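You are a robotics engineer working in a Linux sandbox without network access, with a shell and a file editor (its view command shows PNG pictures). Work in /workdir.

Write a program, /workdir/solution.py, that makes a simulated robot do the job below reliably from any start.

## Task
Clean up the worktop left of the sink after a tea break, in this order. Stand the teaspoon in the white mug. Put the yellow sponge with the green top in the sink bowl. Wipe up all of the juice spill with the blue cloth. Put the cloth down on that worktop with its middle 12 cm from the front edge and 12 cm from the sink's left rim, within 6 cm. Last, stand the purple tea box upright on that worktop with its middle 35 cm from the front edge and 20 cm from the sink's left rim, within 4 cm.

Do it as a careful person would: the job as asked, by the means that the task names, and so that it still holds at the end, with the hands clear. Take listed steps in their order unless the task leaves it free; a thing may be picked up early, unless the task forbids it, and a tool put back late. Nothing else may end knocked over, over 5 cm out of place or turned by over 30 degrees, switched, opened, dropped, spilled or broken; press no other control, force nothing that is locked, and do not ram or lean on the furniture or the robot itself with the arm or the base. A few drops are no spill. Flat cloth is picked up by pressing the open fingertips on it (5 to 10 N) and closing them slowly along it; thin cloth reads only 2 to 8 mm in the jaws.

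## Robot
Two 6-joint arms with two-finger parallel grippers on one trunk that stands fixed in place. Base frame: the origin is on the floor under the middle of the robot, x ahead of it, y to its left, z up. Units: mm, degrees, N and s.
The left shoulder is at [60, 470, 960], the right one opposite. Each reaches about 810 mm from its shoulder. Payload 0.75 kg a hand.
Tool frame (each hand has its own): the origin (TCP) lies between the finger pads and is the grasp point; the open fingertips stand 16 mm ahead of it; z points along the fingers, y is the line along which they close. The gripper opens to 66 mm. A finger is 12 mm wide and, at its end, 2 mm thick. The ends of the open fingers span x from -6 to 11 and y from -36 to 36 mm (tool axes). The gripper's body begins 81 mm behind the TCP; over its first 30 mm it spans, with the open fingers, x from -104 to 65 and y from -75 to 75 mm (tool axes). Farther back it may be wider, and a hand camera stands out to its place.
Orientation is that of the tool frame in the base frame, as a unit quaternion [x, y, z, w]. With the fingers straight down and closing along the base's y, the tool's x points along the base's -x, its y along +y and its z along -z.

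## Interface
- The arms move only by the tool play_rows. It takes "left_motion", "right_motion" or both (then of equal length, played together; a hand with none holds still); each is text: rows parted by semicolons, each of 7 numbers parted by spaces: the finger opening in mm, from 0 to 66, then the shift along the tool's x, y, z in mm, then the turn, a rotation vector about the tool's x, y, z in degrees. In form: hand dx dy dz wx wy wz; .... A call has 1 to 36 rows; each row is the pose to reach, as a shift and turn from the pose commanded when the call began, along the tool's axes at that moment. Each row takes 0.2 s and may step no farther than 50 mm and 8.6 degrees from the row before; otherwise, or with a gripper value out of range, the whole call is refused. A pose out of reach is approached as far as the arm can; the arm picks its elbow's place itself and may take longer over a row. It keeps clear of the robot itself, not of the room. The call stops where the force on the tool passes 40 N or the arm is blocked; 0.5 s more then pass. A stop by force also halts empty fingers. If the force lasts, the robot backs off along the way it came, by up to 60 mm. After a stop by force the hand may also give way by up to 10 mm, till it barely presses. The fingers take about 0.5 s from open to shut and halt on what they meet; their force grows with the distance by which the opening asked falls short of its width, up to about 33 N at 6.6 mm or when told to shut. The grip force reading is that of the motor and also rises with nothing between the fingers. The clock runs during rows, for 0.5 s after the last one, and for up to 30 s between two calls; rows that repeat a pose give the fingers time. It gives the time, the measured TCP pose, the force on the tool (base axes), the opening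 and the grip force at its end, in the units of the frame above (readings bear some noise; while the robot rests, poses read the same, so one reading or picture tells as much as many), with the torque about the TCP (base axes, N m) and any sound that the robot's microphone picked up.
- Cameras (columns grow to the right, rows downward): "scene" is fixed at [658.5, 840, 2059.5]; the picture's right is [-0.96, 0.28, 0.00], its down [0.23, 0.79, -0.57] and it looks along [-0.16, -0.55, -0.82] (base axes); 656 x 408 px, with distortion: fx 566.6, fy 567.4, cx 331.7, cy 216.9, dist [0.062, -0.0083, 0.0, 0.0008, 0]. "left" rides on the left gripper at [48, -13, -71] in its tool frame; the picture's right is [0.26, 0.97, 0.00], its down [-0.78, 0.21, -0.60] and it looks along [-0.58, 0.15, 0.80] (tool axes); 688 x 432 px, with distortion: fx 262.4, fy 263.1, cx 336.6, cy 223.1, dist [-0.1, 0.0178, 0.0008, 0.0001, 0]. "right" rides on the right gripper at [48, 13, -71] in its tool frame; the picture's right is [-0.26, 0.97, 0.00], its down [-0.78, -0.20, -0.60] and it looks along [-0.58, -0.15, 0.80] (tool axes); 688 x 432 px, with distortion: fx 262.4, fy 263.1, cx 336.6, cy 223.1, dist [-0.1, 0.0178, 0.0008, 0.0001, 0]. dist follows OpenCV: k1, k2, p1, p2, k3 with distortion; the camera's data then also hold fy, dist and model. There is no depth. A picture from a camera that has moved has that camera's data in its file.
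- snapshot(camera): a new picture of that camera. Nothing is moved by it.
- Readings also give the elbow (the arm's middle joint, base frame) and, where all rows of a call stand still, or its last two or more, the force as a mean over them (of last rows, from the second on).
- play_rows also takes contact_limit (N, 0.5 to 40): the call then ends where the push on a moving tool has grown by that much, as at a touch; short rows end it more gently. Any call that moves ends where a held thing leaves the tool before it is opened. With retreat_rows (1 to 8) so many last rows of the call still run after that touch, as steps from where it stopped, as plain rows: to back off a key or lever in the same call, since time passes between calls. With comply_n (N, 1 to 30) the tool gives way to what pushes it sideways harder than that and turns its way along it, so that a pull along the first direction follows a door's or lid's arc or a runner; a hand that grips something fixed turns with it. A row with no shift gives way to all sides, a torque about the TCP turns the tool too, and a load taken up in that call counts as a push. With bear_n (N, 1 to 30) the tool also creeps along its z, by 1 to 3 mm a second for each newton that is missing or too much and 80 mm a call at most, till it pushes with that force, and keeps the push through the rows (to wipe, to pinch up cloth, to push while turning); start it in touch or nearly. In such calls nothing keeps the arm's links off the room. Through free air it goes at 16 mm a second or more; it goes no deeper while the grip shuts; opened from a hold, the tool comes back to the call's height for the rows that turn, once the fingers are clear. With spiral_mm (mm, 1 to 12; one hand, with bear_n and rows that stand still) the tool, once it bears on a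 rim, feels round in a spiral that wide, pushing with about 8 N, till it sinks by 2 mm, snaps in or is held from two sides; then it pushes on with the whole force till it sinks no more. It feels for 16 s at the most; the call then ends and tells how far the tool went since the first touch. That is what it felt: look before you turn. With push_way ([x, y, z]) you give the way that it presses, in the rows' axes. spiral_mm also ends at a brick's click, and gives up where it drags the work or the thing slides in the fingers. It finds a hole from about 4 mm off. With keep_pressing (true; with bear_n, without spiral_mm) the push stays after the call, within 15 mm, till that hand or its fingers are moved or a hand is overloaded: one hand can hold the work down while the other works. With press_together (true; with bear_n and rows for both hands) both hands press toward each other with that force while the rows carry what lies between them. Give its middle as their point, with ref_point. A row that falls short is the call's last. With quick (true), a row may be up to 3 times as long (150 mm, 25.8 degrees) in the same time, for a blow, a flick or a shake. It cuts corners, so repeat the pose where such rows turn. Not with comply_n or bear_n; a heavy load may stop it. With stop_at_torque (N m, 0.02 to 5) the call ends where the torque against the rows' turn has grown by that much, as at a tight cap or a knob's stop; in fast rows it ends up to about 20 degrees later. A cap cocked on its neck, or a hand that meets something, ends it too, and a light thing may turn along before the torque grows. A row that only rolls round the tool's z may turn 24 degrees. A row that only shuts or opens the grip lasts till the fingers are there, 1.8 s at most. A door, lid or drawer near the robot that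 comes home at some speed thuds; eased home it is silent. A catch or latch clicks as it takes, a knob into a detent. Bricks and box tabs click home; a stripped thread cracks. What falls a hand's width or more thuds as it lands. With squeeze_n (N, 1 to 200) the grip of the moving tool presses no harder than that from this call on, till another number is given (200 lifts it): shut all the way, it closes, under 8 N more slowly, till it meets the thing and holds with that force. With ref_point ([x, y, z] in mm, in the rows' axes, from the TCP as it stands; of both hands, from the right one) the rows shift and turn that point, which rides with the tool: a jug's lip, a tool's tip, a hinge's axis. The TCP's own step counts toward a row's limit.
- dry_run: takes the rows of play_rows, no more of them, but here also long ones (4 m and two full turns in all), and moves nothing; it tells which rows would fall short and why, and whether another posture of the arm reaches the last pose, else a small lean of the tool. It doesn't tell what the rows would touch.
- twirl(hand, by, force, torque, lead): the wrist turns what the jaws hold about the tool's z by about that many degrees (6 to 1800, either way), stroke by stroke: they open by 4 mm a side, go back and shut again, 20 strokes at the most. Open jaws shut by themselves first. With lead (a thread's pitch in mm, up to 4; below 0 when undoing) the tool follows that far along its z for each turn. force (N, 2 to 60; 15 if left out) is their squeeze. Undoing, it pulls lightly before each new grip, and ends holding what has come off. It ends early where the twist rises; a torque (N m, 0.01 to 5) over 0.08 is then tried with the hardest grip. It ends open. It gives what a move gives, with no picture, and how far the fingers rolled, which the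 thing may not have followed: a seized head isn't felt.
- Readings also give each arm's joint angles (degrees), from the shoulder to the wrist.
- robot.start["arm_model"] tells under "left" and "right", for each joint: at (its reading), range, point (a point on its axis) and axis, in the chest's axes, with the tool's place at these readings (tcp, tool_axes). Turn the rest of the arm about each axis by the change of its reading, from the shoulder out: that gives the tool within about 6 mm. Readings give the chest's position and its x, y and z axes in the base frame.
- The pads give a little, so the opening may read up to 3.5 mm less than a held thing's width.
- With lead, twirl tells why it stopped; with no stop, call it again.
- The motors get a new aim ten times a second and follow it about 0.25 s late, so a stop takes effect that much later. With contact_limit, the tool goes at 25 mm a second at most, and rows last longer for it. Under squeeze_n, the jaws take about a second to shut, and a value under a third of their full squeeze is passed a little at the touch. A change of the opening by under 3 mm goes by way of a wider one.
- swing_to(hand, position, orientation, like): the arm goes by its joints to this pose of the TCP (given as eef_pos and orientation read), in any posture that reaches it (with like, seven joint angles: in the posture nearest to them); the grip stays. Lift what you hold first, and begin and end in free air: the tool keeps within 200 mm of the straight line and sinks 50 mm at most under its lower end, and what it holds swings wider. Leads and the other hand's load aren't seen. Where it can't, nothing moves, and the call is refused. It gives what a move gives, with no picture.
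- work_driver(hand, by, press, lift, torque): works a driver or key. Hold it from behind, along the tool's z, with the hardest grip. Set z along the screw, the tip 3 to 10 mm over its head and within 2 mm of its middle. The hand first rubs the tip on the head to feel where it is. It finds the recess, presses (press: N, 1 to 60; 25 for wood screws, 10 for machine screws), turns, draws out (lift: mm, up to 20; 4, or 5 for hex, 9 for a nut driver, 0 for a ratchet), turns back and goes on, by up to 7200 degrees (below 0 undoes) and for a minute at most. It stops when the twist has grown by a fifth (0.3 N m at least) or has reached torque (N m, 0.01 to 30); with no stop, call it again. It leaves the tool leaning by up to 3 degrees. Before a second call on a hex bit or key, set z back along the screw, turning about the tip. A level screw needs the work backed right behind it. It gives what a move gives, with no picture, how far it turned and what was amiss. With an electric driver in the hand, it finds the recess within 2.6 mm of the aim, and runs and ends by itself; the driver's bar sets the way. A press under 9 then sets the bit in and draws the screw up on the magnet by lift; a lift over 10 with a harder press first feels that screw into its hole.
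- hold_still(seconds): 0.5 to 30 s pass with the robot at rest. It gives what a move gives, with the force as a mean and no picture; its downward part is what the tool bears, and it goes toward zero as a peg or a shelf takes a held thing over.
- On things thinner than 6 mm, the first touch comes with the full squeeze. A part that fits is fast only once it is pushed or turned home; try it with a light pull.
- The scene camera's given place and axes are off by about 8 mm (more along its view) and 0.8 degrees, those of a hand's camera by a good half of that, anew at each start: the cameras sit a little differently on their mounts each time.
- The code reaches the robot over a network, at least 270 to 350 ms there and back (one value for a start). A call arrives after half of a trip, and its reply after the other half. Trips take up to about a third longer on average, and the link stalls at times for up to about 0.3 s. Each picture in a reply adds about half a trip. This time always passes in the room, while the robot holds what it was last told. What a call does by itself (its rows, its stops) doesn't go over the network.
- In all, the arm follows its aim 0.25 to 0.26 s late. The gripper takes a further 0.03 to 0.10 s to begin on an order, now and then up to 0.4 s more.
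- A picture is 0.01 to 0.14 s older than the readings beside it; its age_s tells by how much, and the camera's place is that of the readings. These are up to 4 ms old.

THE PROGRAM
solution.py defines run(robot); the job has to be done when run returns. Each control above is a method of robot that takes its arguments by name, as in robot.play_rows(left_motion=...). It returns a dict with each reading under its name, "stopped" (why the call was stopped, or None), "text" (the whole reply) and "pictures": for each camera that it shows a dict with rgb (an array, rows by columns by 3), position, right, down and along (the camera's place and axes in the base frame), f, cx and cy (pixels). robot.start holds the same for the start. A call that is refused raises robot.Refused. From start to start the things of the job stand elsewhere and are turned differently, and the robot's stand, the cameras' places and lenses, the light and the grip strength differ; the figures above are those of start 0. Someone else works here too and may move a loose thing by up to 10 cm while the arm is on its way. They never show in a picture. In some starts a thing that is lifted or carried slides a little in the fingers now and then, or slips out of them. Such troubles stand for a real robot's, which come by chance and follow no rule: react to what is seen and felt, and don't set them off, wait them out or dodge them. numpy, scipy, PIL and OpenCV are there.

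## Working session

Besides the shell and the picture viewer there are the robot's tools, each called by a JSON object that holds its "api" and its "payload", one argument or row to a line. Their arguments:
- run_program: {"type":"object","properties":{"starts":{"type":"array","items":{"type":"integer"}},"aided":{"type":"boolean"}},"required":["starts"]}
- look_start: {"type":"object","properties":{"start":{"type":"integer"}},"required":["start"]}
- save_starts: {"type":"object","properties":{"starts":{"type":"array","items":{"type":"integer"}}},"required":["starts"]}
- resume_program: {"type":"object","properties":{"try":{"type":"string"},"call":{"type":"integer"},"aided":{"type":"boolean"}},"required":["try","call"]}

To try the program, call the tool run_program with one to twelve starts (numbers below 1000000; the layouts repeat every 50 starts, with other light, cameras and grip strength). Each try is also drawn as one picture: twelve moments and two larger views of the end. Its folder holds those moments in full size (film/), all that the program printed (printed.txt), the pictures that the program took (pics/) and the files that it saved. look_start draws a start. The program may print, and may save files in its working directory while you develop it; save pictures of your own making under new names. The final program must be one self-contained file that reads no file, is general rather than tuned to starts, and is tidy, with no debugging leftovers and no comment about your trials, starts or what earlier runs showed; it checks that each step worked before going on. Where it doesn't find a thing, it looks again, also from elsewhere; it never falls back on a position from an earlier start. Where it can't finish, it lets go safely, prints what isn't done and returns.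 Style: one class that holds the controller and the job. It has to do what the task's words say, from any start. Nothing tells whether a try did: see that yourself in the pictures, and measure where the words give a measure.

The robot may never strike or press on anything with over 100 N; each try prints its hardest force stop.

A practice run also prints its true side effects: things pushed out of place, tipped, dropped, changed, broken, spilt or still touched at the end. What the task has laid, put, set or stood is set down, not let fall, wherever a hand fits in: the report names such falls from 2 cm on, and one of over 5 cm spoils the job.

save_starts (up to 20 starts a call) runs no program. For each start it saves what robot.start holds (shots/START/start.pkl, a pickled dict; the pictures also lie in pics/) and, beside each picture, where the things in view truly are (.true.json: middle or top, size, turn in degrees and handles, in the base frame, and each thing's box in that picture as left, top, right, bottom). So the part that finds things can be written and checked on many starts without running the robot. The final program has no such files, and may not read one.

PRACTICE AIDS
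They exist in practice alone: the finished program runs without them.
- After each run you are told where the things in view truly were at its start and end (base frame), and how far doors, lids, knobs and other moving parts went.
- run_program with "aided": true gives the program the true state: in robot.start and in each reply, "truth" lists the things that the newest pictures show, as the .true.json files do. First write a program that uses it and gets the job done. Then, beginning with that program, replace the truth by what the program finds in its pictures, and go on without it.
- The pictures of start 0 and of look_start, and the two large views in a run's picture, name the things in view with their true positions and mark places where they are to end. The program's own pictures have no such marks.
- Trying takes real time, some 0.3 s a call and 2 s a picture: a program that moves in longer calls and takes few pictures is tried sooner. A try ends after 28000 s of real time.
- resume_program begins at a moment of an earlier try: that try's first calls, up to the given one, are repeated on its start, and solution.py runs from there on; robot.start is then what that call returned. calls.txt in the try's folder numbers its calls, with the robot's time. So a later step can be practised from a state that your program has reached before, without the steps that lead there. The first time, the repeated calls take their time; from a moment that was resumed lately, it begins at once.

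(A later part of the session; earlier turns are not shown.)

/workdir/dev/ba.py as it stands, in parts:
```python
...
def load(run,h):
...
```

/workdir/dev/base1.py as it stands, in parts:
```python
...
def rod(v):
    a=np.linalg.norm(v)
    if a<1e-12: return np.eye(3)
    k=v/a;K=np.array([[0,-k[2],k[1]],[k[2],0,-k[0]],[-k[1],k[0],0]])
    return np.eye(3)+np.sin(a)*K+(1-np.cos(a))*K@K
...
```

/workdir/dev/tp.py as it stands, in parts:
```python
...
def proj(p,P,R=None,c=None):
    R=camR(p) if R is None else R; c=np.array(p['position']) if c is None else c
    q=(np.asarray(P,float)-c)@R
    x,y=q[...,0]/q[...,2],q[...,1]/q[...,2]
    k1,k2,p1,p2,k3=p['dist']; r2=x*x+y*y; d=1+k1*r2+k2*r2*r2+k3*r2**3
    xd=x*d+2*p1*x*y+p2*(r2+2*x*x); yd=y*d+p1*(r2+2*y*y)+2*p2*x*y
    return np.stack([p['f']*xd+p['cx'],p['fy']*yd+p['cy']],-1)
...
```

View /workdir/v/a.jpg

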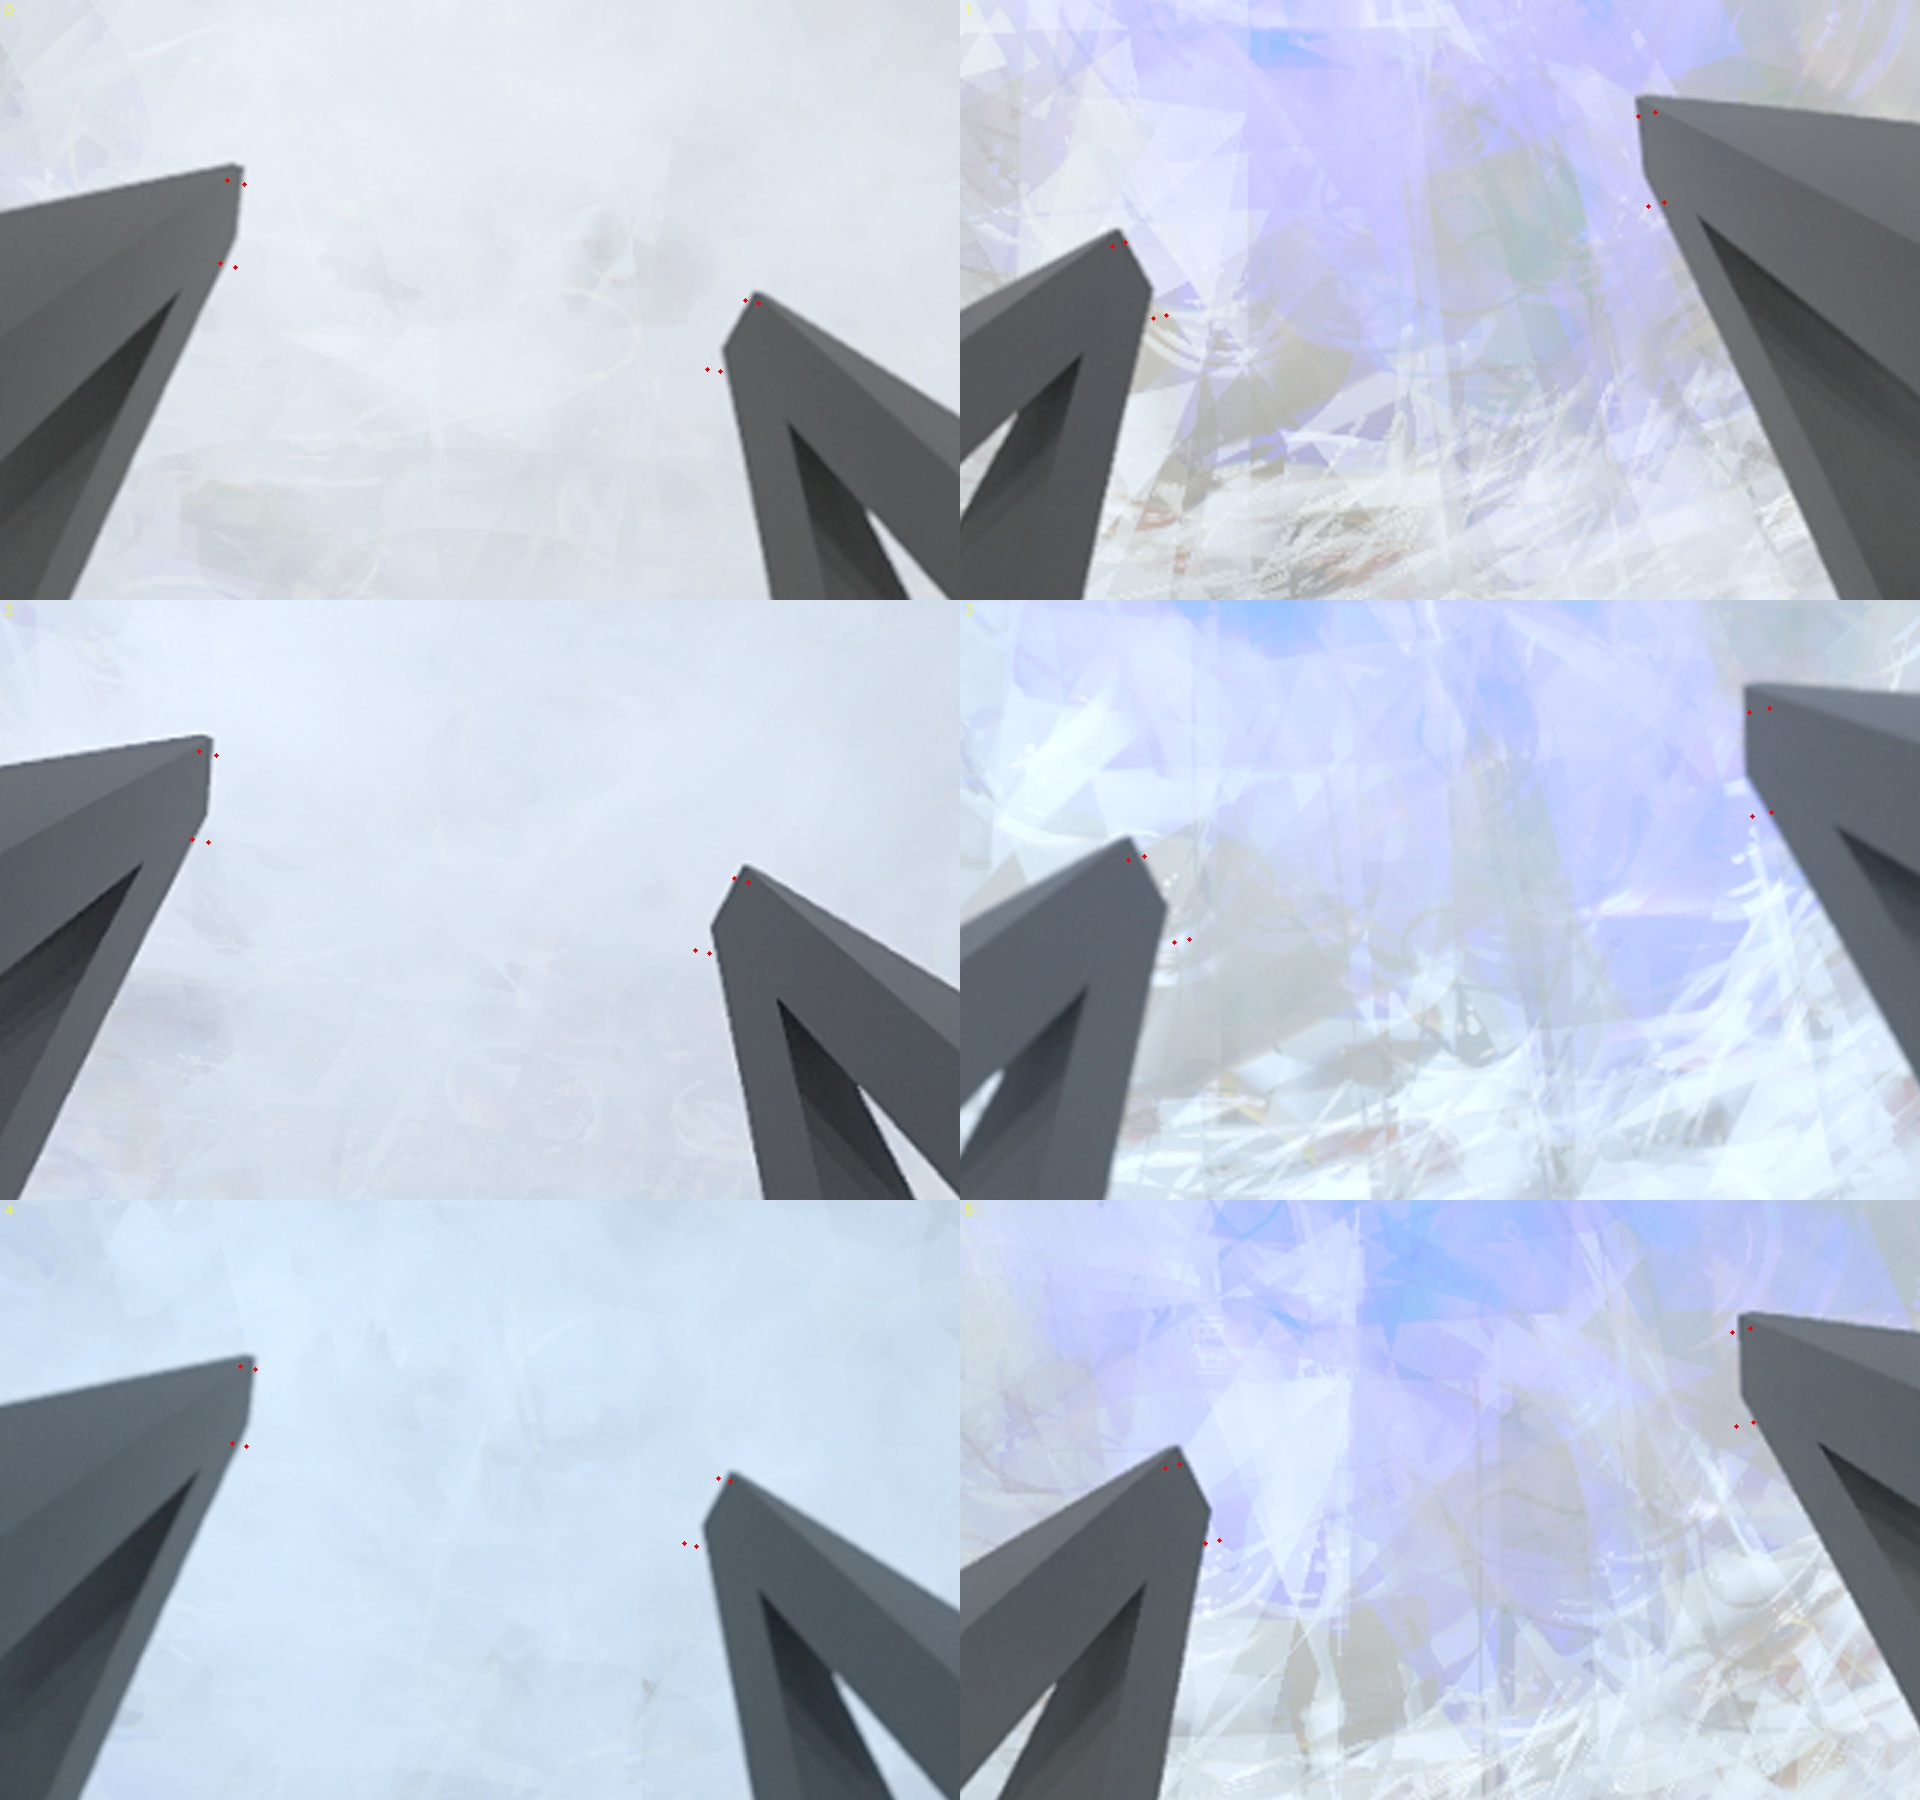

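```bash
cd /workdir; cat > dev/fing.py <<'E'
import sys; sys.path.insert(0,'dev')
from ba import *
from scipy.ndimage import map_coordinates, gaussian_filter
D=[]
for run in '004_start0 004_start1 004_start3 004_start7'.split():
  for h in('left','right'):
    st,a,mt,mR,V=load(run,h); x=pickle.load(open(f'v/ba_{run}_{h}.pkl','rb'))['x']
    g=np.percentile([v['p']['rgb'].max(2) for v in V],70,axis=0)
    D.append(dict(p=V[0]['p'],g=gaussian_filter(g,0.7),R=rod(np.radians(x[9:]))@mR,t=mt+x[6:9]))
def model(m):
    zt,yi,xa,ya,xa2,ya2,xc,xc2,yc2=m
    return np.array([[[xa,ya,15],[xa2,ya2,-15]],[[3,yi,zt],[-3,yi,zt]],[[xc,yi,15],[xc2,yc2,-15]]])
def pts(m):
    Ls=model(m);f=np.linspace(0,1,8)[:,None];P=[];T=[]
    for sg in(1,-1):
        for a,b in Ls*[1,sg,1]: P.append(a+f*(b-a));T.append(np.tile((b-a)/np.linalg.norm(b-a)*sg,(8,1)))
    return np.vstack(P),np.vstack(T)
m=np.array([19.5,34,6,37,14,42,-6,-14,34.]); y=np.zeros((len(D),6))
for W in(25,8,4):
    P,T=pts(m)
    for d,yy in zip(D,y):
        R=rod(np.radians(yy[3:]))@d['R'];t=d['t']+yy[:3]
        u=proj(d['p'],P,R,t);tt=proj(d['p'],P+T*.1,R,t)-u;tt/=np.linalg.norm(tt,axis=1)[:,None];n=np.c_[-tt[:,1],tt[:,0]]
        s=np.arange(-W,W+.01,.1);S=u[:,None]+s[None,:,None]*n[:,None]
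        pr=map_coordinates(d['g'],[S[...,1],S[...,0]],order=3);gr=np.gradient(pr,axis=1)
        d['u']=u+s[gr.argmax(1)][:,None]*n;d['n']=n
    def res(z):
        P,_=pts(z[:9]);y=z[9:].reshape(-1,6)
        return np.concatenate([((proj(d['p'],P,rod(np.radians(yy[3:]))@d['R'],d['t']+yy[:3])-d['u'])*d['n']).sum(1) for d,yy in zip(D,y)]+[(y/[1,1,1,.1,.1,.3]).ravel()*.3])
    s=least_squares(res,np.r_[m,y.ravel()],loss='soft_l1',f_scale=.5);m=s.x[:9];y=s.x[9:].reshape(-1,6)
    print(m,np.sqrt(np.mean(s.fun[:-48]**2)),gr.max(1).mean())
print(y)
E
python3 dev/fing.py
```

```text
[ 17.15  33.56  13.94  28.77  17.45  46.21  -2.15 -12.68  36.21] 6.619931563083471 4.258870318802425
[12.05 31.53 13.39 30.58 15.72 52.56  1.58 -9.69 34.74] 2.4668696949777438 4.136647788364216
[ 16.49  33.82  12.23  32.43  13.99  57.37  -2.97 -14.43  36.93] 1.8843461733387687 3.712022760252104
[[-0.14 -0.98  1.37 -0.06  0.11 -0.65]
 [ 0.6   0.11 -1.18  0.03 -0.04 -0.27]
 [-0.78 -2.18  1.64 -0.4   0.23 -1.31]
 [-0.49  0.33 -0.73 -0.01 -0.12 -0.29]
 [ 0.45  1.46  1.03  0.1  -0.05  1.46]
 [ 0.41 -2.09 -0.81  0.01  0.26 -1.42]
 [ 0.04  0.45  0.5  -0.05  0.04  0.35]
 [ 0.62 -2.04 -0.83 -0.06 -0.08 -1.42]]
```

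```bash
cd /workdir; sed -i 's/n=np.c_\[-tt\[:,1\],tt\[:,0\]\]/n=np.c_[tt[:,1],-tt[:,0]]/' dev/fing.py; python3 dev/fing.py; sed -i 's/np.array(\[\[\[xa,ya,15\],\[xa2,ya2,-15\]\]/np.array([[[xa2,ya2,-15],[xa,ya,15]]/' dev/fing.py;  python3 dev/fing.py;  sed -i 's/n=np.c_\[tt\[:,1\],-tt\[:,0\]\]/n=np.c_[-tt[:,1],tt[:,0]]/' dev/fing.py; python3 dev/fing.py
```

```text
[ 30.82  31.41   6.91  39.93  14.    48.9  -13.12 -28.55  37.2 ] 10.352162644432708 2.214465337164779
[ 27.67  30.24   9.19  35.23  15.89  46.14 -11.03 -21.01  34.1 ] 3.6635580803763346 1.9916395534181917
[ 22.26  28.24   9.54  33.96  15.75  46.62  -6.75 -16.62  31.71] 2.024573235344967 1.8917783348482728
[[-0.75 -2.17  2.77 -0.08 -0.02 -1.26]
 [-0.02  2.09  1.03 -0.18  0.1   0.94]
 [-1.65  5.22  8.6   0.37 -0.1   1.54]
 [ 0.35 -1.39  0.02  0.07  0.   -0.42]
 [ 2.37  2.34 -3.01  0.08  0.09  0.92]
 [ 1.92  1.52 -3.7   0.6  -0.    0.24]
 [-1.53  1.08  7.66 -0.91  0.04  0.01]
 [ 0.01  1.84 -1.58 -0.19 -0.05  1.12]]
[ 26.19  29.92  13.67  28.8   16.01  49.57  -8.79 -28.87  36.63] 12.284412623970052 0.8715376576005888
[ 22.88  28.5   12.43  32.81  19.76  42.67  -5.95 -26.06  35.4 ] 4.350429982363888 0.6713149386029121
[ 19.63  27.25  14.75  24.33  19.93  41.72  -2.7  -25.84  34.71] 2.4282860939273307 0.5316688533013975
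[[-1.09 -0.13  1.27 -0.08  0.    0.83]
 [ 0.15  1.76 -0.02 -0.35  0.17  0.69]
 [-1.41  2.71  9.79  0.05  0.05 -0.24]
 [ 0.93 -1.33  1.01  0.13 -0.23 -0.69]
 [-0.41  2.24 -2.46 -0.11 -0.12  0.71]
 [ 1.66 -0.97 -3.29  0.08  0.4  -1.23]
 [-2.79  1.57 13.81  0.   -0.52 -0.33]
 [ 1.08  3.51 -6.44  0.    0.07 -0.35]]
[ 20.98  35.04   7.51  37.93  14.49  47.09  -5.71 -16.31  37.79] 0.15738415851954315 5.601779658054742
[ 15.72  33.01   8.25  36.07  14.5   48.31  -1.62 -12.44  36.01] 0.10471417705105429 5.522805565791689
[ 15.27  32.89   8.36  35.74  14.58  48.25  -1.39 -12.21  35.88] 0.46178732911812675 5.496218531462343
[[-0.04 -0.14  0.59 -0.02  0.01 -0.3 ]
 [ 0.48 -0.05 -0.97 -0.06 -0.01  0.06]
 [ 0.04  0.35  0.42 -0.05 -0.02  0.17]
 [-0.32  0.52 -0.71 -0.03  0.    0.09]
 [-0.16 -0.08  1.61  0.    0.03  0.07]
 [ 0.44 -1.2  -0.87  0.05  0.06 -0.61]
 [ 0.06  0.12  0.64 -0.04 -0.02 -0.15]
 [-0.49 -0.41 -0.85 -0.05  0.04  0.19]]
```

```bash
cd /workdir
cat > core.py <<'E'
"""Clears the worktop after a tea break: spoon, sponge, spill, cloth, tea box."""
import cv2
import numpy as np
from scipy import ndimage
from scipy.optimize import least_squares
from scipy.spatial.transform import Rotation

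HANDS = ("left", "right")
JOINTS = [0, 1, 3, 4, 5, 6]
UP = np.array([0.0, 0.0, 1.0])
# Straight edges of the outline of an open finger, in the tool frame.
FINGER_EDGES = np.array([[[14.5, 48.3, -15], [8.9, 37.3, 12]],
                         [[5.5, 33.0, 15.7], [1.0, 33.0, 15.7]],
                         [[-2.7, 33.3, 12], [-12.4, 36.0, -15]]])
# Views of the first look round: x, y, z, heading of the hand, outward lean, sideways lean.
SURVEY = {
    "left": [(330, 330, 1140, 10, 0, 0), (330, 150, 1140, -10, 5, 0), (420, 110, 1080, -70, 5, 12),
             (480, 300, 1130, -100, 5, -5), (400, 420, 1080, -50, -8, 10), (520, 260, 1100, -20, 20, -10),
             (480, 150, 1110, 50, 10, 0), (420, 260, 1070, 100, -5, 10), (380, 200, 1150, 25, 10, -12)],
    "right": [(310, -330, 1140, 0, 0, 0), (420, -200, 1090, -70, 0, 10), (330, -130, 1130, -15, 5, -10),
              (400, -20, 1090, 20, 20, 8), (470, -150, 1120, 90, 10, 0), (380, -120, 1060, 130, -5, -10),
              (350, -250, 1120, 55, 10, 10)],
}
PARK = {"left": (270, 480, 1130), "right": (270, -420, 1130)}


class Unfinished(Exception):
    """A step of the job cannot be done."""


class TeaBreakCleaner:
    """The controller of both arms, the perception and the job."""

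    def __init__(self, robot):
        self.robot = robot
        self.state = robot.start
        self.model, self.mount, self.offset, self.opening, self.fingers = {}, {}, {}, {}, {}
        self.views = []
        self.top = 850.0
        chest, axes = np.array(self.state["chest position"]), np.array(self.state["chest axes"])
        for hand in HANDS:
            given = self.state["arm_model"][hand]
            axis = np.array(given["axis"])[JOINTS] @ axes
            self.model[hand] = dict(
                at=np.array(given["at"])[JOINTS], range=np.array(given["range"])[JOINTS],
                point=np.array(given["point"])[JOINTS] @ axes + chest,
                axis=axis / np.linalg.norm(axis, axis=1, keepdims=True),
                tcp=np.array(given["tcp"]) @ axes + chest, tool=self.frame(np.array(given["tool_axes"]) @ axes))
            place, turn = self.read_pose(hand)
            picture = self.state["pictures"][hand]
            self.mount[hand] = (turn.T @ (picture["position"] - place), turn.T @ self.camera_axes(picture))
            self.offset[hand] = np.zeros(12)
            self.opening[hand] = 66.0

    # ------------------------------------------------------------------ geometry

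    @staticmethod
    def turn(vector):
        """Rotation matrices of rotation vectors in degrees."""
        return Rotation.from_rotvec(vector, degrees=True).as_matrix()

    @staticmethod
    def turn_vector(matrix):
        return Rotation.from_matrix(matrix).as_rotvec(degrees=True)

    @staticmethod
    def frame(axes):
        """The rotation matrix nearest to three rounded axes."""
        u, _, vt = np.linalg.svd(np.array(axes, float).T)
        return u @ vt

    def camera_axes(self, picture):
        return self.frame([picture["right"], picture["down"], picture["along"]])

    @staticmethod
    def heading(degrees):
        return np.array([np.cos(np.radians(degrees)), np.sin(np.radians(degrees)), 0.0])

    @staticmethod
    def angle(vector):
        return np.degrees(np.arctan2(vector[1], vector[0]))

    def bearing(self, hand, place):
        """Direction from the shoulder to a place, seen from above."""
        return self.angle(np.asarray(place[:2]) - self.model[hand]["point"][0, :2])

    def attitude(self, heading, lean=0.0, toward=None):
        """Fingers down with the camera facing `heading`, then leant so that they point `toward`."""
        toward = heading if toward is None else toward
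        return self.turn(lean * self.heading(toward - 90)) @ self.turn(heading * UP) @ np.diag([-1.0, 1.0, -1.0])

    # ---------------------------------------------------------------- kinematics

    def chain(self, hand, joints):
        """Tool place and axes, joint axes and joint points for joint angles (..., 6)."""
        model = self.model[hand]
        change = np.asarray(joints) - model["at"]
        turns = self.turn((change[..., None] * model["axis"]).reshape(-1, 3)).reshape(change.shape + (3, 3))
        total = np.broadcast_to(np.eye(3), change.shape[:-1] + (3, 3))
        place, axes, points = np.zeros(change.shape[:-1] + (3,)), [], []
        for j, link in enumerate(np.diff(model["point"], axis=0, prepend=0)):
            place = place + total @ link
            points.append(place)
            axes.append(total @ model["axis"][j])
            total = total @ turns[..., j, :, :]
        place = place + total @ (model["tcp"] - model["point"][-1])
        return place, total @ model["tool"], np.stack(axes, -2), np.stack(points, -2)

    def solve(self, hand, place, turn, guess=None):
        """Joint angles for a tool pose, and by how many mm they miss it."""
        model = self.model[hand]
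        joints = self.first_guess(hand, place, turn) if guess is None else np.array(guess, float)
        for _ in range(30):
            now, now_turn, axes, points = self.chain(hand, joints)
            error = np.r_[place - now, 200 * np.radians(self.turn_vector(turn @ now_turn.T))]
            if np.linalg.norm(error) < 0.05:
                break
            jacobian = np.c_[np.cross(axes, now - points), 200 * axes].T
            step = np.degrees(np.linalg.solve(jacobian.T @ jacobian + 30 * np.eye(6), jacobian.T @ error))
            joints = joints + step * min(1.0, 30 / np.abs(step).max())
            joints[2] = max(joints[2], model["range"][2, 0])
        joints[5] = (joints[5] + 180) % 360 - 180
        return joints, np.linalg.norm(error)

    def first_guess(self, hand, place, turn):
        """An elbow-up posture that points at the pose and has about its roll."""
        model = self.model[hand]
        swing = (self.bearing(hand, place - 200 * turn[:, 2]) - self.bearing(hand, model["point"][4]))
        joints = np.array([model["at"][0] + swing * model["axis"][0, 2], 35, 70, 0, 75, 0])
        outward = turn[:, 2] @ self.heading(self.bearing(hand, place))
        joints[4] -= np.degrees(np.arctan2(outward, -turn[2, 2]))
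        _, now_turn, axes, _ = self.chain(hand, joints)
        joints[5] = self.angle(now_turn.T @ turn[:, 0]) * np.sign(axes[5] @ now_turn[:, 2])
        return joints

    def posture(self, hand, place, turn):
        """Motor angles that truly put the tool at a pose; None where it is out of reach."""
        joints, miss = self.solve(hand, np.asarray(place, float), turn)
        joints = joints - self.offset[hand][:6]
        joints[5] = (joints[5] + 180) % 360 - 180
        low, high = self.model[hand]["range"].T
        return joints if miss < 1 and np.all(joints > low + 3) and np.all(joints < high - 3) else None

    def read_pose(self, hand):
        return np.array(self.state[hand + "_eef_pos"]), Rotation.from_quat(self.state[hand + "_orientation"]).as_matrix()

    def motors(self, hand, pose=None):
        """Motor angles, made finer by the read tool pose."""
        coarse = np.array(self.state[hand + "_joint angles"])[JOINTS]
        return self.solve(hand, *(pose or self.read_pose(hand)), coarse)[0]

    def pose(self, hand):
        """Where the tool truly is."""
        return self.chain(hand, self.motors(hand) + self.offset[hand][:6])[:2]

    # -------------------------------------------------------------------- motion

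    def play(self, hand, poses, **options):
        """Plays poses, given as the motors would read them, as rows; tells whether they all ran."""
        place, turn = self.chain(hand, self.motors(hand))[:2]
        rows = [np.r_[self.opening[hand], turn.T @ (p - place), self.turn_vector(turn.T @ r)] for p, r in poses]
        text = "; ".join(" ".join(f"{value:.2f}" for value in row) for row in rows)
        self.state = self.robot.play_rows(**{hand + "_motion": text}, **options)
        return not self.state["stopped"]

    def move(self, hand, place, turn=None, step=35.0, rest=0, **options):
        """Takes the tool along a straight line, `step` mm a row; tells whether it was not stopped."""
        turn = self.pose(hand)[1] if turn is None else turn
        goal = self.posture(hand, place, turn)
        if goal is None:
            raise Unfinished(f"the {hand} hand cannot reach {np.round(place)}")
        while True:
            start = self.motors(hand)
            places, turns = self.chain(hand, np.linspace(start, goal, 11))[:2]
            swing = 10 * np.linalg.norm(self.turn_vector(turns[1:] @ turns[:-1].transpose(0, 2, 1)), axis=1).max()
            count = int(max(np.linalg.norm(places[-1] - places[0]) / step, swing / 7.0)) + 1
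            turns = self.chain(hand, np.linspace(start, goal, count + 1))[1]
            poses = list(zip(np.linspace(places[0], places[-1], count + 1), turns))[1:]
            most = 36 - rest if swing < 150 else 20
            if count <= most:
                return self.play(hand, poses + poses[-1:] * rest, **options)
            if not self.play(hand, poses[:most], **options):
                return False

    def grip(self, hand, opening, rows=1, **options):
        """Sets the opening of the fingers with the arm at rest; gives the opening reached."""
        self.opening[hand] = opening
        self.play(hand, [self.chain(hand, self.motors(hand))[:2]] * rows, **options)
        return self.state[hand + "_gripper_width"]

    def park(self, hand):
        self.move(hand, PARK[hand], self.attitude(0))

    # ------------------------------------------------------------------- cameras

    def look(self, hand):
        """A new view of a hand's camera."""
        view = dict(self.robot.snapshot(camera=hand)["pictures"][hand], hand=hand, opening=self.opening[hand])
        shift, axes = self.mount[hand]
        turn = self.camera_axes(view) @ axes.T
        view["motors"] = self.motors(hand, (view["position"] - turn @ shift, turn))
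        view["eye"], view["axes"] = self.camera_pose(hand, view["motors"], self.offset[hand])
        return view

    def true_mount(self, hand, offset):
        shift, axes = self.mount[hand]
        return shift + offset[6:9], self.turn(offset[9:]) @ axes

    def camera_pose(self, hand, motors, offset):
        place, turn = self.chain(hand, motors + offset[:6])[:2]
        shift, axes = self.true_mount(hand, offset)
        return place + turn @ shift, turn @ axes

    @staticmethod
    def project(view, points, camera=None):
        """Pixels (..., 2) of points (..., 3); far outside the picture for what is out of view."""
        eye, axes = camera or (view["eye"], view["axes"])
        local = (points - eye) @ axes
        depth = np.maximum(local[..., 2], 1e-3)
        x, y = local[..., 0] / depth, local[..., 1] / depth
        k1, k2, p1, p2, k3 = view.get("dist", np.zeros(5))
        r2 = np.minimum(x * x + y * y, 9.0)
        radial = 1 + r2 * (k1 + r2 * (k2 + r2 * k3))
        u = view["f"] * (x * radial + 2 * p1 * x * y + p2 * (r2 + 2 * x * x)) + view["cx"]
        v = view.get("fy", view["f"]) * (y * radial + p1 * (r2 + 2 * y * y) + 2 * p2 * x * y) + view["cy"]
        return np.where((r2 < 9.0)[..., None], np.stack([u, v], -1), -1e4)

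    @staticmethod
    def rays(view, pixels):
        """Unit rays of pixels, in the camera's axes."""
        lens = np.array([[view["f"], 0, view["cx"]], [0, view.get("fy", view["f"]), view["cy"]], [0, 0, 1]])
        flat = cv2.undistortPointsIter(np.asarray(pixels, float).reshape(-1, 1, 2), lens,
                                       np.array(view.get("dist", np.zeros(5)), float), None, None, (3, 50, 1e-6))
        rays = np.c_[flat.reshape(-1, 2), np.ones(len(flat))]
        return rays / np.linalg.norm(rays, axis=1, keepdims=True)

    # --------------------------------------------------------------- calibration

    def survey(self):
        """Looks at the worktop from several sides with either hand."""
        self.park("left")
        for hand in ("right", "left"):
            for x, y, z, heading, outward, sideways in SURVEY[hand]:
                bearing = self.bearing(hand, (x, y))
                turn = self.turn(sideways * self.heading(bearing)) @ self.attitude(heading, outward, bearing)
                self.move(hand, (x, y, z), turn, step=45, rest=2)
                self.views.append(self.look(hand))
            if hand == "right":
                self.park(hand)

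    def find_fingers(self, hand):
        """A picture in which only the open fingers are dark; stores where they hide the view."""
        light = np.percentile([v["rgb"].max(2) for v in self.views if v["hand"] == hand], 80, axis=0)
        dark = ndimage.binary_opening(light < 0.42 * np.percentile(light, 80), iterations=2)
        labels = ndimage.label(dark)[0]
        self.fingers[hand] = ndimage.binary_dilation(dark & np.isin(labels, labels[-3]), iterations=5)
        return ndimage.gaussian_filter(light, 0.7)

    def match_views(self):
        """Pairs of views and their rays that show the same feature."""
        sift, found = cv2.SIFT_create(0, 3, 0.008, 12), []
        for view in self.views:
            grey = (255 * (cv2.cvtColor(view["rgb"], cv2.COLOR_RGB2GRAY) / 255) ** 0.6).astype(np.uint8)
            keys = [k for k in sift.detect(grey, (~self.fingers[view["hand"]]).astype(np.uint8)) if k.size < 14]
            keys, marks = sift.compute(grey, keys)
            found.append((self.rays(view, np.array([k.pt for k in keys]) - 0.25),
                          np.sqrt(marks / marks.sum(1, keepdims=True))))
        pairs, rays = [], []
        for i, (rays_i, marks_i) in enumerate(found):
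            for j, (rays_j, marks_j) in enumerate(found[:i]):
                distance = np.sqrt(np.maximum(2 - 2 * marks_i @ marks_j.T, 0))
                best, (first, second) = distance.argmin(1), np.partition(distance, 1, axis=1)[:, :2].T
                good = (first < 0.75 * second) & (distance.argmin(0)[best] == np.arange(len(best)))
                pairs += [(i, j)] * good.sum()
                rays.append(np.stack([rays_i[good], rays_j[best[good]]], 1))
        return np.array(pairs), np.concatenate(rays)

    def finger_outline(self, hand, light, reach):
        """Points on the fingers' edges, the pixels where they show and the edges' normals there."""
        share = np.linspace(0, 1, 8)[:, None, None]
        points = (FINGER_EDGES[:, 0] + share * (FINGER_EDGES[:, 1] - FINGER_EDGES[:, 0])).reshape(-1, 3)
        along = np.tile(FINGER_EDGES[:, 1] - FINGER_EDGES[:, 0], (8, 1))
        points, along = np.r_[points, points * [1, -1, 1]], np.r_[along, along * [-1, 1, -1]]
        view, camera = self.robot.start["pictures"][hand], self.true_mount(hand, self.offset[hand])
        pixels = self.project(view, points, camera)
        normals = (self.project(view, points + 0.01 * along, camera) - pixels)[:, ::-1] * [-1, 1]
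        normals /= np.linalg.norm(normals, axis=1, keepdims=True)
        steps = np.arange(-reach, reach, 0.1)
        lines = pixels[:, None] + steps[:, None] * normals[:, None]
        slope = np.gradient(ndimage.map_coordinates(light, [lines[..., 1], lines[..., 0]]), axis=1)
        return points, pixels + steps[slope.argmax(1), None] * normals, normals

    def calibrate(self):
        """Fits the joints' offsets and the cameras' mounts so that all views and the fingers agree."""
        light = {hand: self.find_fingers(hand) for hand in HANDS}
        pairs, rays = self.match_views()
        own = {hand: np.array([v["hand"] == hand for v in self.views]) for hand in HANDS}
        motors = np.array([v["motors"] for v in self.views])
        spread = np.tile([1.5, 0.4, 0.5, 3, 3, 3, 5, 5, 6, 0.4, 0.4, 0.4], 2)

        def mismatch(offsets):
            eyes, axes = np.zeros((len(motors), 3)), np.zeros((len(motors), 3, 3))
            for hand, offset in zip(HANDS, offsets.reshape(2, -1)):
                eyes[own[hand]], axes[own[hand]] = self.camera_pose(hand, motors[own[hand]], offset)
            sight = np.einsum("nkij,nkj->nki", axes[pairs], rays)
            normals = np.cross((eyes[pairs[:, 1]] - eyes[pairs[:, 0]])[:, None], sight)
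            return self.views[0]["f"] * (normals[:, 0] * sight[:, 1]).sum(1) / np.linalg.norm(normals, axis=(1, 2))

        def errors(offsets, outlines):
            parts = [mismatch(offsets), 0.5 * offsets / spread]
            for hand, offset, (points, pixels, normals) in zip(HANDS, offsets.reshape(2, -1), outlines):
                shown = self.project(self.robot.start["pictures"][hand], points, self.true_mount(hand, offset))
                parts.append(((shown - pixels) * normals).sum(1))
            return np.concatenate(parts)

        offsets = np.zeros(24)
        for reach, tolerance in ((35, 6.0), (15, 2.0), (4, 0.7)):
            outlines = [self.finger_outline(hand, light[hand], reach) for hand in HANDS]
            offsets = least_squares(errors, offsets, loss="cauchy", f_scale=tolerance, x_scale=spread,
                                    max_nfev=40, args=(outlines,)).x
            self.offset = dict(zip(HANDS, offsets.reshape(2, -1)))
        print("calibrated:", (np.abs(mismatch(offsets)) < 1.5).sum(), "of", len(pairs), "features agree")
E
cat > dev/tail.py <<'E'


import pickle, time
np.set_printoptions(precision=1,suppress=True,linewidth=200)
class Logged:
    def __init__(s,robot):
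        s.r=robot; s.start=robot.start; s.Refused=robot.Refused; s.log=[('start',{},robot.start)]; s.truth={}; s.take(robot.start)
    def take(s,r):
        for t in r.get('truth') or []: s.truth[t['name']]=t
    def __getattr__(s,n):
        f=getattr(s.r,n)
        def g(**k):
            r=f(**k); s.log.append((n,k,r)); s.take(r); return r
        return g
def show(c,h,tag=''):
    s=c.state; p,R=c.pose(h)
    extra=[l[:230] for l in s['text'].split('\n') if not l.startswith(('time_s','left_','right_','chest')) and 'joints allow' not in l]
    print(len(c.robot.log)-1,tag,'t',s['time_s'],p,'F',s[h+'_ft_force'],'w',s[h+'_gripper_width'],s[h+'_grip_force'],extra or '')
def run(robot):
    r=Logged(robot)
    try: experiment(TeaBreakCleaner(r),r)
    finally: pickle.dump(r.log,open('log.pkl','wb'))
E
cat > dev/mk.sh <<'E'
#!/bin/sh
cd /workdir; cat core.py dev/tail.py $1 > solution.py; python3 -c "import solution"
E
chmod +x dev/mk.sh
cat > dev/e1.py <<'E'
def experiment(c,r):
    c.survey(); t=time.process_time(); c.calibrate(); print(time.process_time()-t,c.offset)
    h='left'; R=c.attitude(-20); fx=r.truth['blue cloth']['centre'][0]-54
    g=np.array([fx+90,600,900.])
    c.move(h,g+[0,0,170],R); c.grip(h,0)
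    for i in range(4): c.move(h,g,R,rest=1); show(c,h,'corr')
    for d in([2,0,0],[0,2,0],[0,-2,0],[-2,0,0]):
        g=g+d; c.move(h,g,R,rest=1); show(c,h,str(g))
    c.move(h,g-[0,0,55],R,step=4,contact_limit=6); show(c,h,'touch'); c.look(h)
    c.move(h,g-[0,0,22],R); show(c,h,'up')
    for i in range(14):
        c.state=r.play_rows(left_motion='0 0 0 2 0 0 0'); show(c,h,'step')
    c.look(h)
    c.move(h,g+[0,0,170],R)
E
dev/mk.sh dev/e1.py; python3 - <<'E'
import pickle,time,numpy as np
from core import *
np.set_printoptions(precision=1,suppress=True)
class R: start=pickle.load(open('shots/4/start.pkl','rb'))
c=TeaBreakCleaner(R)
t=time.time()
for h in HANDS:
    print(c.posture(h,PARK[h],c.attitude(0)))
    for x,y,z,hd,o,s in SURVEY[h]:
        b=c.bearing(h,(x,y)); print(c.posture(h,(x,y,z),c.turn(s*c.heading(b))@c.attitude(hd,o,b)))
print(time.time()-t)
E
```

```text
[ -2.7 -26.5 102.1  -0.  104.4  -2.8]
[ 27.4  -8.7  84.4   0.  104.3  37.4]
[ 49.8  11.3  59.9   0.  103.8  39.8]
[ 49.8  31.4  41.2 -12.7 103.  -24.1]
[ 19.8  19.2  50.5   5.3 105.5 -78.4]
[ 13.6   2.7  83.9  -9.4 102.3 -37. ]
[20.3 16.8 62.7 11.  81.2  2.2]
[ 37.3  38.1  22.5   0.  109.4  87.3]
[ 34.8  15.4  68.3  -9.7 101.9 133.7]
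[34.1  8.1 63.7 13.  99.1 63.2]
[ 13.4 -25.4 101.3   0.  104.2  13.3]
[ 29.2 -12.   87.8   0.  104.3  29.2]
[ 32.4  19.9  57.5  10.3 103.1 104.7]
[ 56.3  14.3  58.2 -10.6 103.   68. ]
[49.9 32.6 38.8  8.6 88.8 32.6]
[ 38.   36.4  23.5  -0.  110.1 -52.1]
[ 51.6  29.5  48.1 -10.1 107.9 -80.7]
[ 31.3  -4.6  85.   10.8  90.5 -21.9]
0.019736528396606445
```

{"api": "run_program", "payload": {
  "starts": [0],
  "aided": true
}}

```text
start 0: the program ran to its end; ended at 100 s after 63 calls; force stops 0; side effects: none; picture: runs/005_start0/film.png
truly, at the start (base frame, mm): teaspoon middle [510.0, 293.0, 857.0], turned -106.0 degrees; mug white top [532.0, 424.0, 857.0], turned 177.0 degrees; sponge middle [367.0, 27.0, 866.0]; sink bowl top [676.0, -267.0, 712.0], turned -90.0 degrees; blue cloth middle [394.0, -153.0, 856.0], its own corners [[345.0, -40.0, 851.0], [347.0, -58.0, 860.0], [361.0, -43.0, 857.0], [359.0, -48.0, 855.0]], 27% lying open; tea box middle [386.0, 227.0, 889.0], turned 94.0 degrees; mug middle [514.0, 425.0, 897.0], turned 177.0 degrees
truly, at the end (base frame, mm): teaspoon middle [510.0, 293.0, 857.0], turned -106.0 degrees; mug white top [532.0, 424.0, 857.0], turned 177.0 degrees; sponge middle [367.0, 27.0, 866.0]; sink bowl top [676.0, -267.0, 712.0], turned -90.0 degrees; blue cloth middle [394.0, -153.0, 856.0], its own corners [[345.0, -40.0, 851.0], [347.0, -58.0, 860.0], [361.0, -43.0, 857.0], [359.0, -48.0, 855.0]], 27% lying open; tea box middle [386.0, 227.0, 889.0], turned 94.0 degrees; mug middle [514.0, 425.0, 897.0], turned 177.0 degrees; sink plug middle [615.0, 880.0, 873.0], turned -90.0 degrees
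calibrated: 926 of 2082 features agree
2.2859589920000003 {'left': array([-1.3,  0. , -0.6,  2.4,  2.8, -5.8,  3.9, -4.4,  1.9, -0.1,  0.1, -0.3]), 'right': array([ 1.6,  0.1, -0.4, -3.6, -0.1,  1. , -2.5,  6.2, -2.1,  0.3, -0.4,  0.1])}
37 corr t 69.5 [436.5 603.4 905.3] F [4.1, 3.0, 7.2] w 0.1 25.4 
38 corr t 70.7 [429.1 600.4 896.9] F [6.6, 2.5, 5.4] w 0.1 25.9 
39 corr t 72.0 [429.  599.9 896.7] F [4.5, 2.6, 0.3] w 0.1 26.2 
40 corr t 73.2 [428.5 599.6 896.8] F [2.3, 2.1, -3.0] w 0.1 25.5 
41 [432. 600. 900.] t 74.5 [429.5 598.5 897.8] F [-9.7, -1.5, -5.5] w 0.1 25.8 
42 [432. 602. 900.] t 75.8 [432.  599.9 901.5] F [-10.4, -4.8, -3.5] w 0.1 25.7 
43 [432. 600. 900.] t 77.0 [432.5 600.1 901.8] F [-4.4, -2.2, -0.1] w 0.1 25.6 
44 [430. 600. 900.] t 78.3 [433.7 602.4 900.6] F [10.2, 2.7, 3.1] w 0.1 25.4 
45 touch t 81.5 [432.2 601.5 869.5] F [-5.1, -1.3, -3.9] w 0.1 25.7 ["stopped in row 11 (left hand): the force on the tool changed by as much as was asked; the commanded pose now lies on the row's line, as far along as the tool got"]
47 up t 83.0 [426.8 599.7 871.4] F [-4.6, 0.0, -9.0] w 0.1 25.5 
48 step t 84.1 [427.2 599.9 871.6] F [0.1, -0.8, -3.9] w 0.1 26.2 
49 step t 85.1 [428.  600.2 872.1] F [-0.4, 0.5, -2.5] w 0.1 26.0 
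50 step t 86.2 [429.  600.4 872. ] F [-3.3, 0.9, -1.3] w 0.1 25.8 
51 step t 87.2 [430.2 600.9 872.2] F [4.1, 1.2, 0.8] w 0.1 26.0 
52 step t 88.3 [431.6 601.4 872.2] F [2.4, 1.3, 2.3] w 0.1 25.4 
53 step t 89.3 [432.2 601.6 871.5] F [2.5, 2.1, 3.3] w 0.1 25.7 
54 step t 90.4 [433.4 602.  871.8] F [2.2, 0.4, 4.7] w 0.1 26.2 
55 step t 91.4 [433.9 602.2 870.9] F [2.3, 1.2, 6.2] w 0.1 25.0 
56 step t 92.5 [434.2 602.4 869.2] F [2.3, 1.4, 7.7] w 0.1 25.8 
57 step t 93.5 [434.3 602.6 869. ] F [3.7, 1.5, 13.6] w 0.1 25.4 
58 step t 94.6 [434.4 602.7 868.8] F [4.1, 1.6, 17.2] w 0.1 26.2 
59 step t 95.7 [434.4 602.7 868.7] F [0.1, -0.1, 19.2] w 0.1 25.5 
60 step t 96.7 [434.5 602.8 868.4] F [0.2, -0.6, 23.8] w 0.1 25.6 
61 step t 97.7 [434.6 602.9 868.2] F [-0.8, -2.4, 27.9] w 0.1 25.4
```

```bash
cd /workdir; cat > dev/e2.py <<'E'
def experiment(c,r):
    rng=np.random.default_rng(0); D=[]
    c.park('right')
    for h,P in(('left',[((330,330,1060),0,0),((500,150,1040),-40,5),((640,60,1000),-35,45)]),('right',[((400,0,1040),40,10),((350,-200,1000),0,0)])):
      for p,hd,ln in P:
        R=c.attitude(hd,ln); p=np.array(p,float)
        c.move(h,p+[0,0,30],R)
        c.state=r.swing_to(hand=h,position=list(p),orientation=list(Rotation.from_matrix(R).as_quat())); show(c,h,'swing')
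        q0=c.posture(h,p,R); cmd=(p,R)
        for i in range(26):
            q=q0+rng.uniform(-1,1,6)*[2,2,2,4,4,4]
            p2,R2=c.chain(h,q)[:2]
            row=np.r_[cmd[1].T@(p2-cmd[0]),c.turn_vector(cmd[1].T@R2)]
            c.state=r.play_rows(**{h+'_motion':';'.join('66 '+' '.join('%.3f'%v for v in row*f) for f in(.5,1,1,1))}); cmd=(p2,R2)
            qa=c.motors(h); W=np.r_[c.state[h+'_ft_force'],c.state[h+'_torque']]
            qb=qa
            if i%4==0: c.state=r.hold_still(seconds=3); qb=c.motors(h)
            D.append((h,q,qa,W,qb))
      c.park(h)
    pickle.dump(D,open('D.pkl','wb'))
E
dev/mk.sh dev/e2.py
```

```text
(no output)
```

{"api": "run_program", "payload": {
  "starts": [0,1],
  "aided": true
}}

```text
start 0: the program crashed; ended at 76 s after 36 calls; force stops 0; side effects: none; picture: runs/006_start0/film.png
truly, at the start (base frame, mm): teaspoon middle [510.0, 293.0, 857.0], turned -106.0 degrees; mug white top [532.0, 424.0, 857.0], turned 177.0 degrees; sponge middle [367.0, 27.0, 866.0]; sink bowl top [676.0, -267.0, 712.0], turned -90.0 degrees; blue cloth middle [394.0, -153.0, 856.0], its own corners [[345.0, -40.0, 851.0], [347.0, -58.0, 860.0], [361.0, -43.0, 857.0], [359.0, -48.0, 855.0]], 27% lying open; tea box middle [386.0, 227.0, 889.0], turned 94.0 degrees; mug middle [514.0, 425.0, 897.0], turned 177.0 degrees
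truly, at the end (base frame, mm): teaspoon middle [510.0, 293.0, 857.0], turned -106.0 degrees; mug white top [532.0, 424.0, 857.0], turned 177.0 degrees; sponge middle [367.0, 27.0, 866.0]; sink bowl top [676.0, -267.0, 712.0], turned -90.0 degrees; blue cloth middle [394.0, -153.0, 856.0], its own corners [[345.0, -40.0, 851.0], [347.0, -58.0, 860.0], [361.0, -43.0, 857.0], [359.0, -48.0, 855.0]], 27% lying open; tea box middle [386.0, 227.0, 889.0], turned 94.0 degrees; mug middle [514.0, 425.0, 897.0], turned 177.0 degrees
3 swing t 5.9 [ 331.6  328.8 1055.9] F [9.3, -4.9, 6.8] w 66.1 0.0 
Traceback (most recent call last):
  File "solution.py", line 343, in run
    try: experiment(TeaBreakCleaner(r),r)
         ~~~~~~~~~~^^^^^^^^^^^^^^^^^^^^^^
  File "solution.py", line 351, in experiment
    c.move(h,p+[0,0,30],R)
    ~~~~~~^^^^^^^^^^^^^^^^
  File "solution.py", line 171, in move
    raise Unfinished(f"the {hand} hand cannot reach {np.round(place)}")
<run_path>.Unfinished: the left hand cannot reach [ 500.  150. 1070.]

start 1: the program crashed; ended at 75 s after 36 calls; force stops 0; side effects: none; picture: runs/006_start1/film.png
truly, at the start (base frame, mm): teaspoon middle [491.0, 179.0, 857.0], turned -6.0 degrees; mug white top [588.0, 416.0, 857.0], turned -108.0 degrees; sponge middle [389.0, 38.0, 866.0]; sink bowl top [626.0, -267.0, 712.0], turned -90.0 degrees; blue cloth middle [344.0, -153.0, 856.0], its own corners [[295.0, -40.0, 851.0], [297.0, -58.0, 860.0], [311.0, -43.0, 857.0], [309.0, -48.0, 855.0]], 27% lying open; left worktop top [638.0, 580.0, 850.0], turned -90.0 degrees; tea box middle [321.0, 216.0, 889.0], turned 89.0 degrees; mug middle [583.0, 399.0, 897.0], turned -108.0 degrees
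truly, at the end (base frame, mm): teaspoon middle [491.0, 179.0, 857.0], turned -6.0 degrees; mug white top [588.0, 416.0, 857.0], turned -108.0 degrees; sponge middle [389.0, 38.0, 866.0]; sink bowl top [626.0, -267.0, 712.0], turned -90.0 degrees; blue cloth middle [344.0, -153.0, 856.0], its own corners [[295.0, -40.0, 851.0], [297.0, -58.0, 860.0], [311.0, -43.0, 857.0], [309.0, -48.0, 855.0]], 27% lying open; left worktop top [638.0, 580.0, 850.0], turned -90.0 degrees; tea box middle [321.0, 216.0, 889.0], turned 89.0 degrees; mug middle [583.0, 399.0, 897.0], turned -108.0 degrees
3 swing t 5.5 [ 330.8  328.2 1054.3] F [8.4, -5.0, 5.0] w 66.1 0.1 
Traceback (most recent call last):
  File "solution.py", line 343, in run
    try: experiment(TeaBreakCleaner(r),r)
         ~~~~~~~~~~^^^^^^^^^^^^^^^^^^^^^^
  File "solution.py", line 351, in experiment
    c.move(h,p+[0,0,30],R)
    ~~~~~~^^^^^^^^^^^^^^^^
  File "solution.py", line 171, in move
    raise Unfinished(f"the {hand} hand cannot reach {np.round(place)}")
<run_path>.Unfinished: the left hand cannot reach [ 500.  150. 1070.]
```

```bash
cd /workdir; sed -i 's/((500,150,1040),-40,5),((640,60,1000),-35,45)/((480,170,1020),-40,15),((630,70,1000),-35,48)/; s/((400,0,1040),40,10)/((400,-20,1020),40,20)/' dev/e2.py; dev/mk.sh dev/e2.py
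```

```text
(no output)
```

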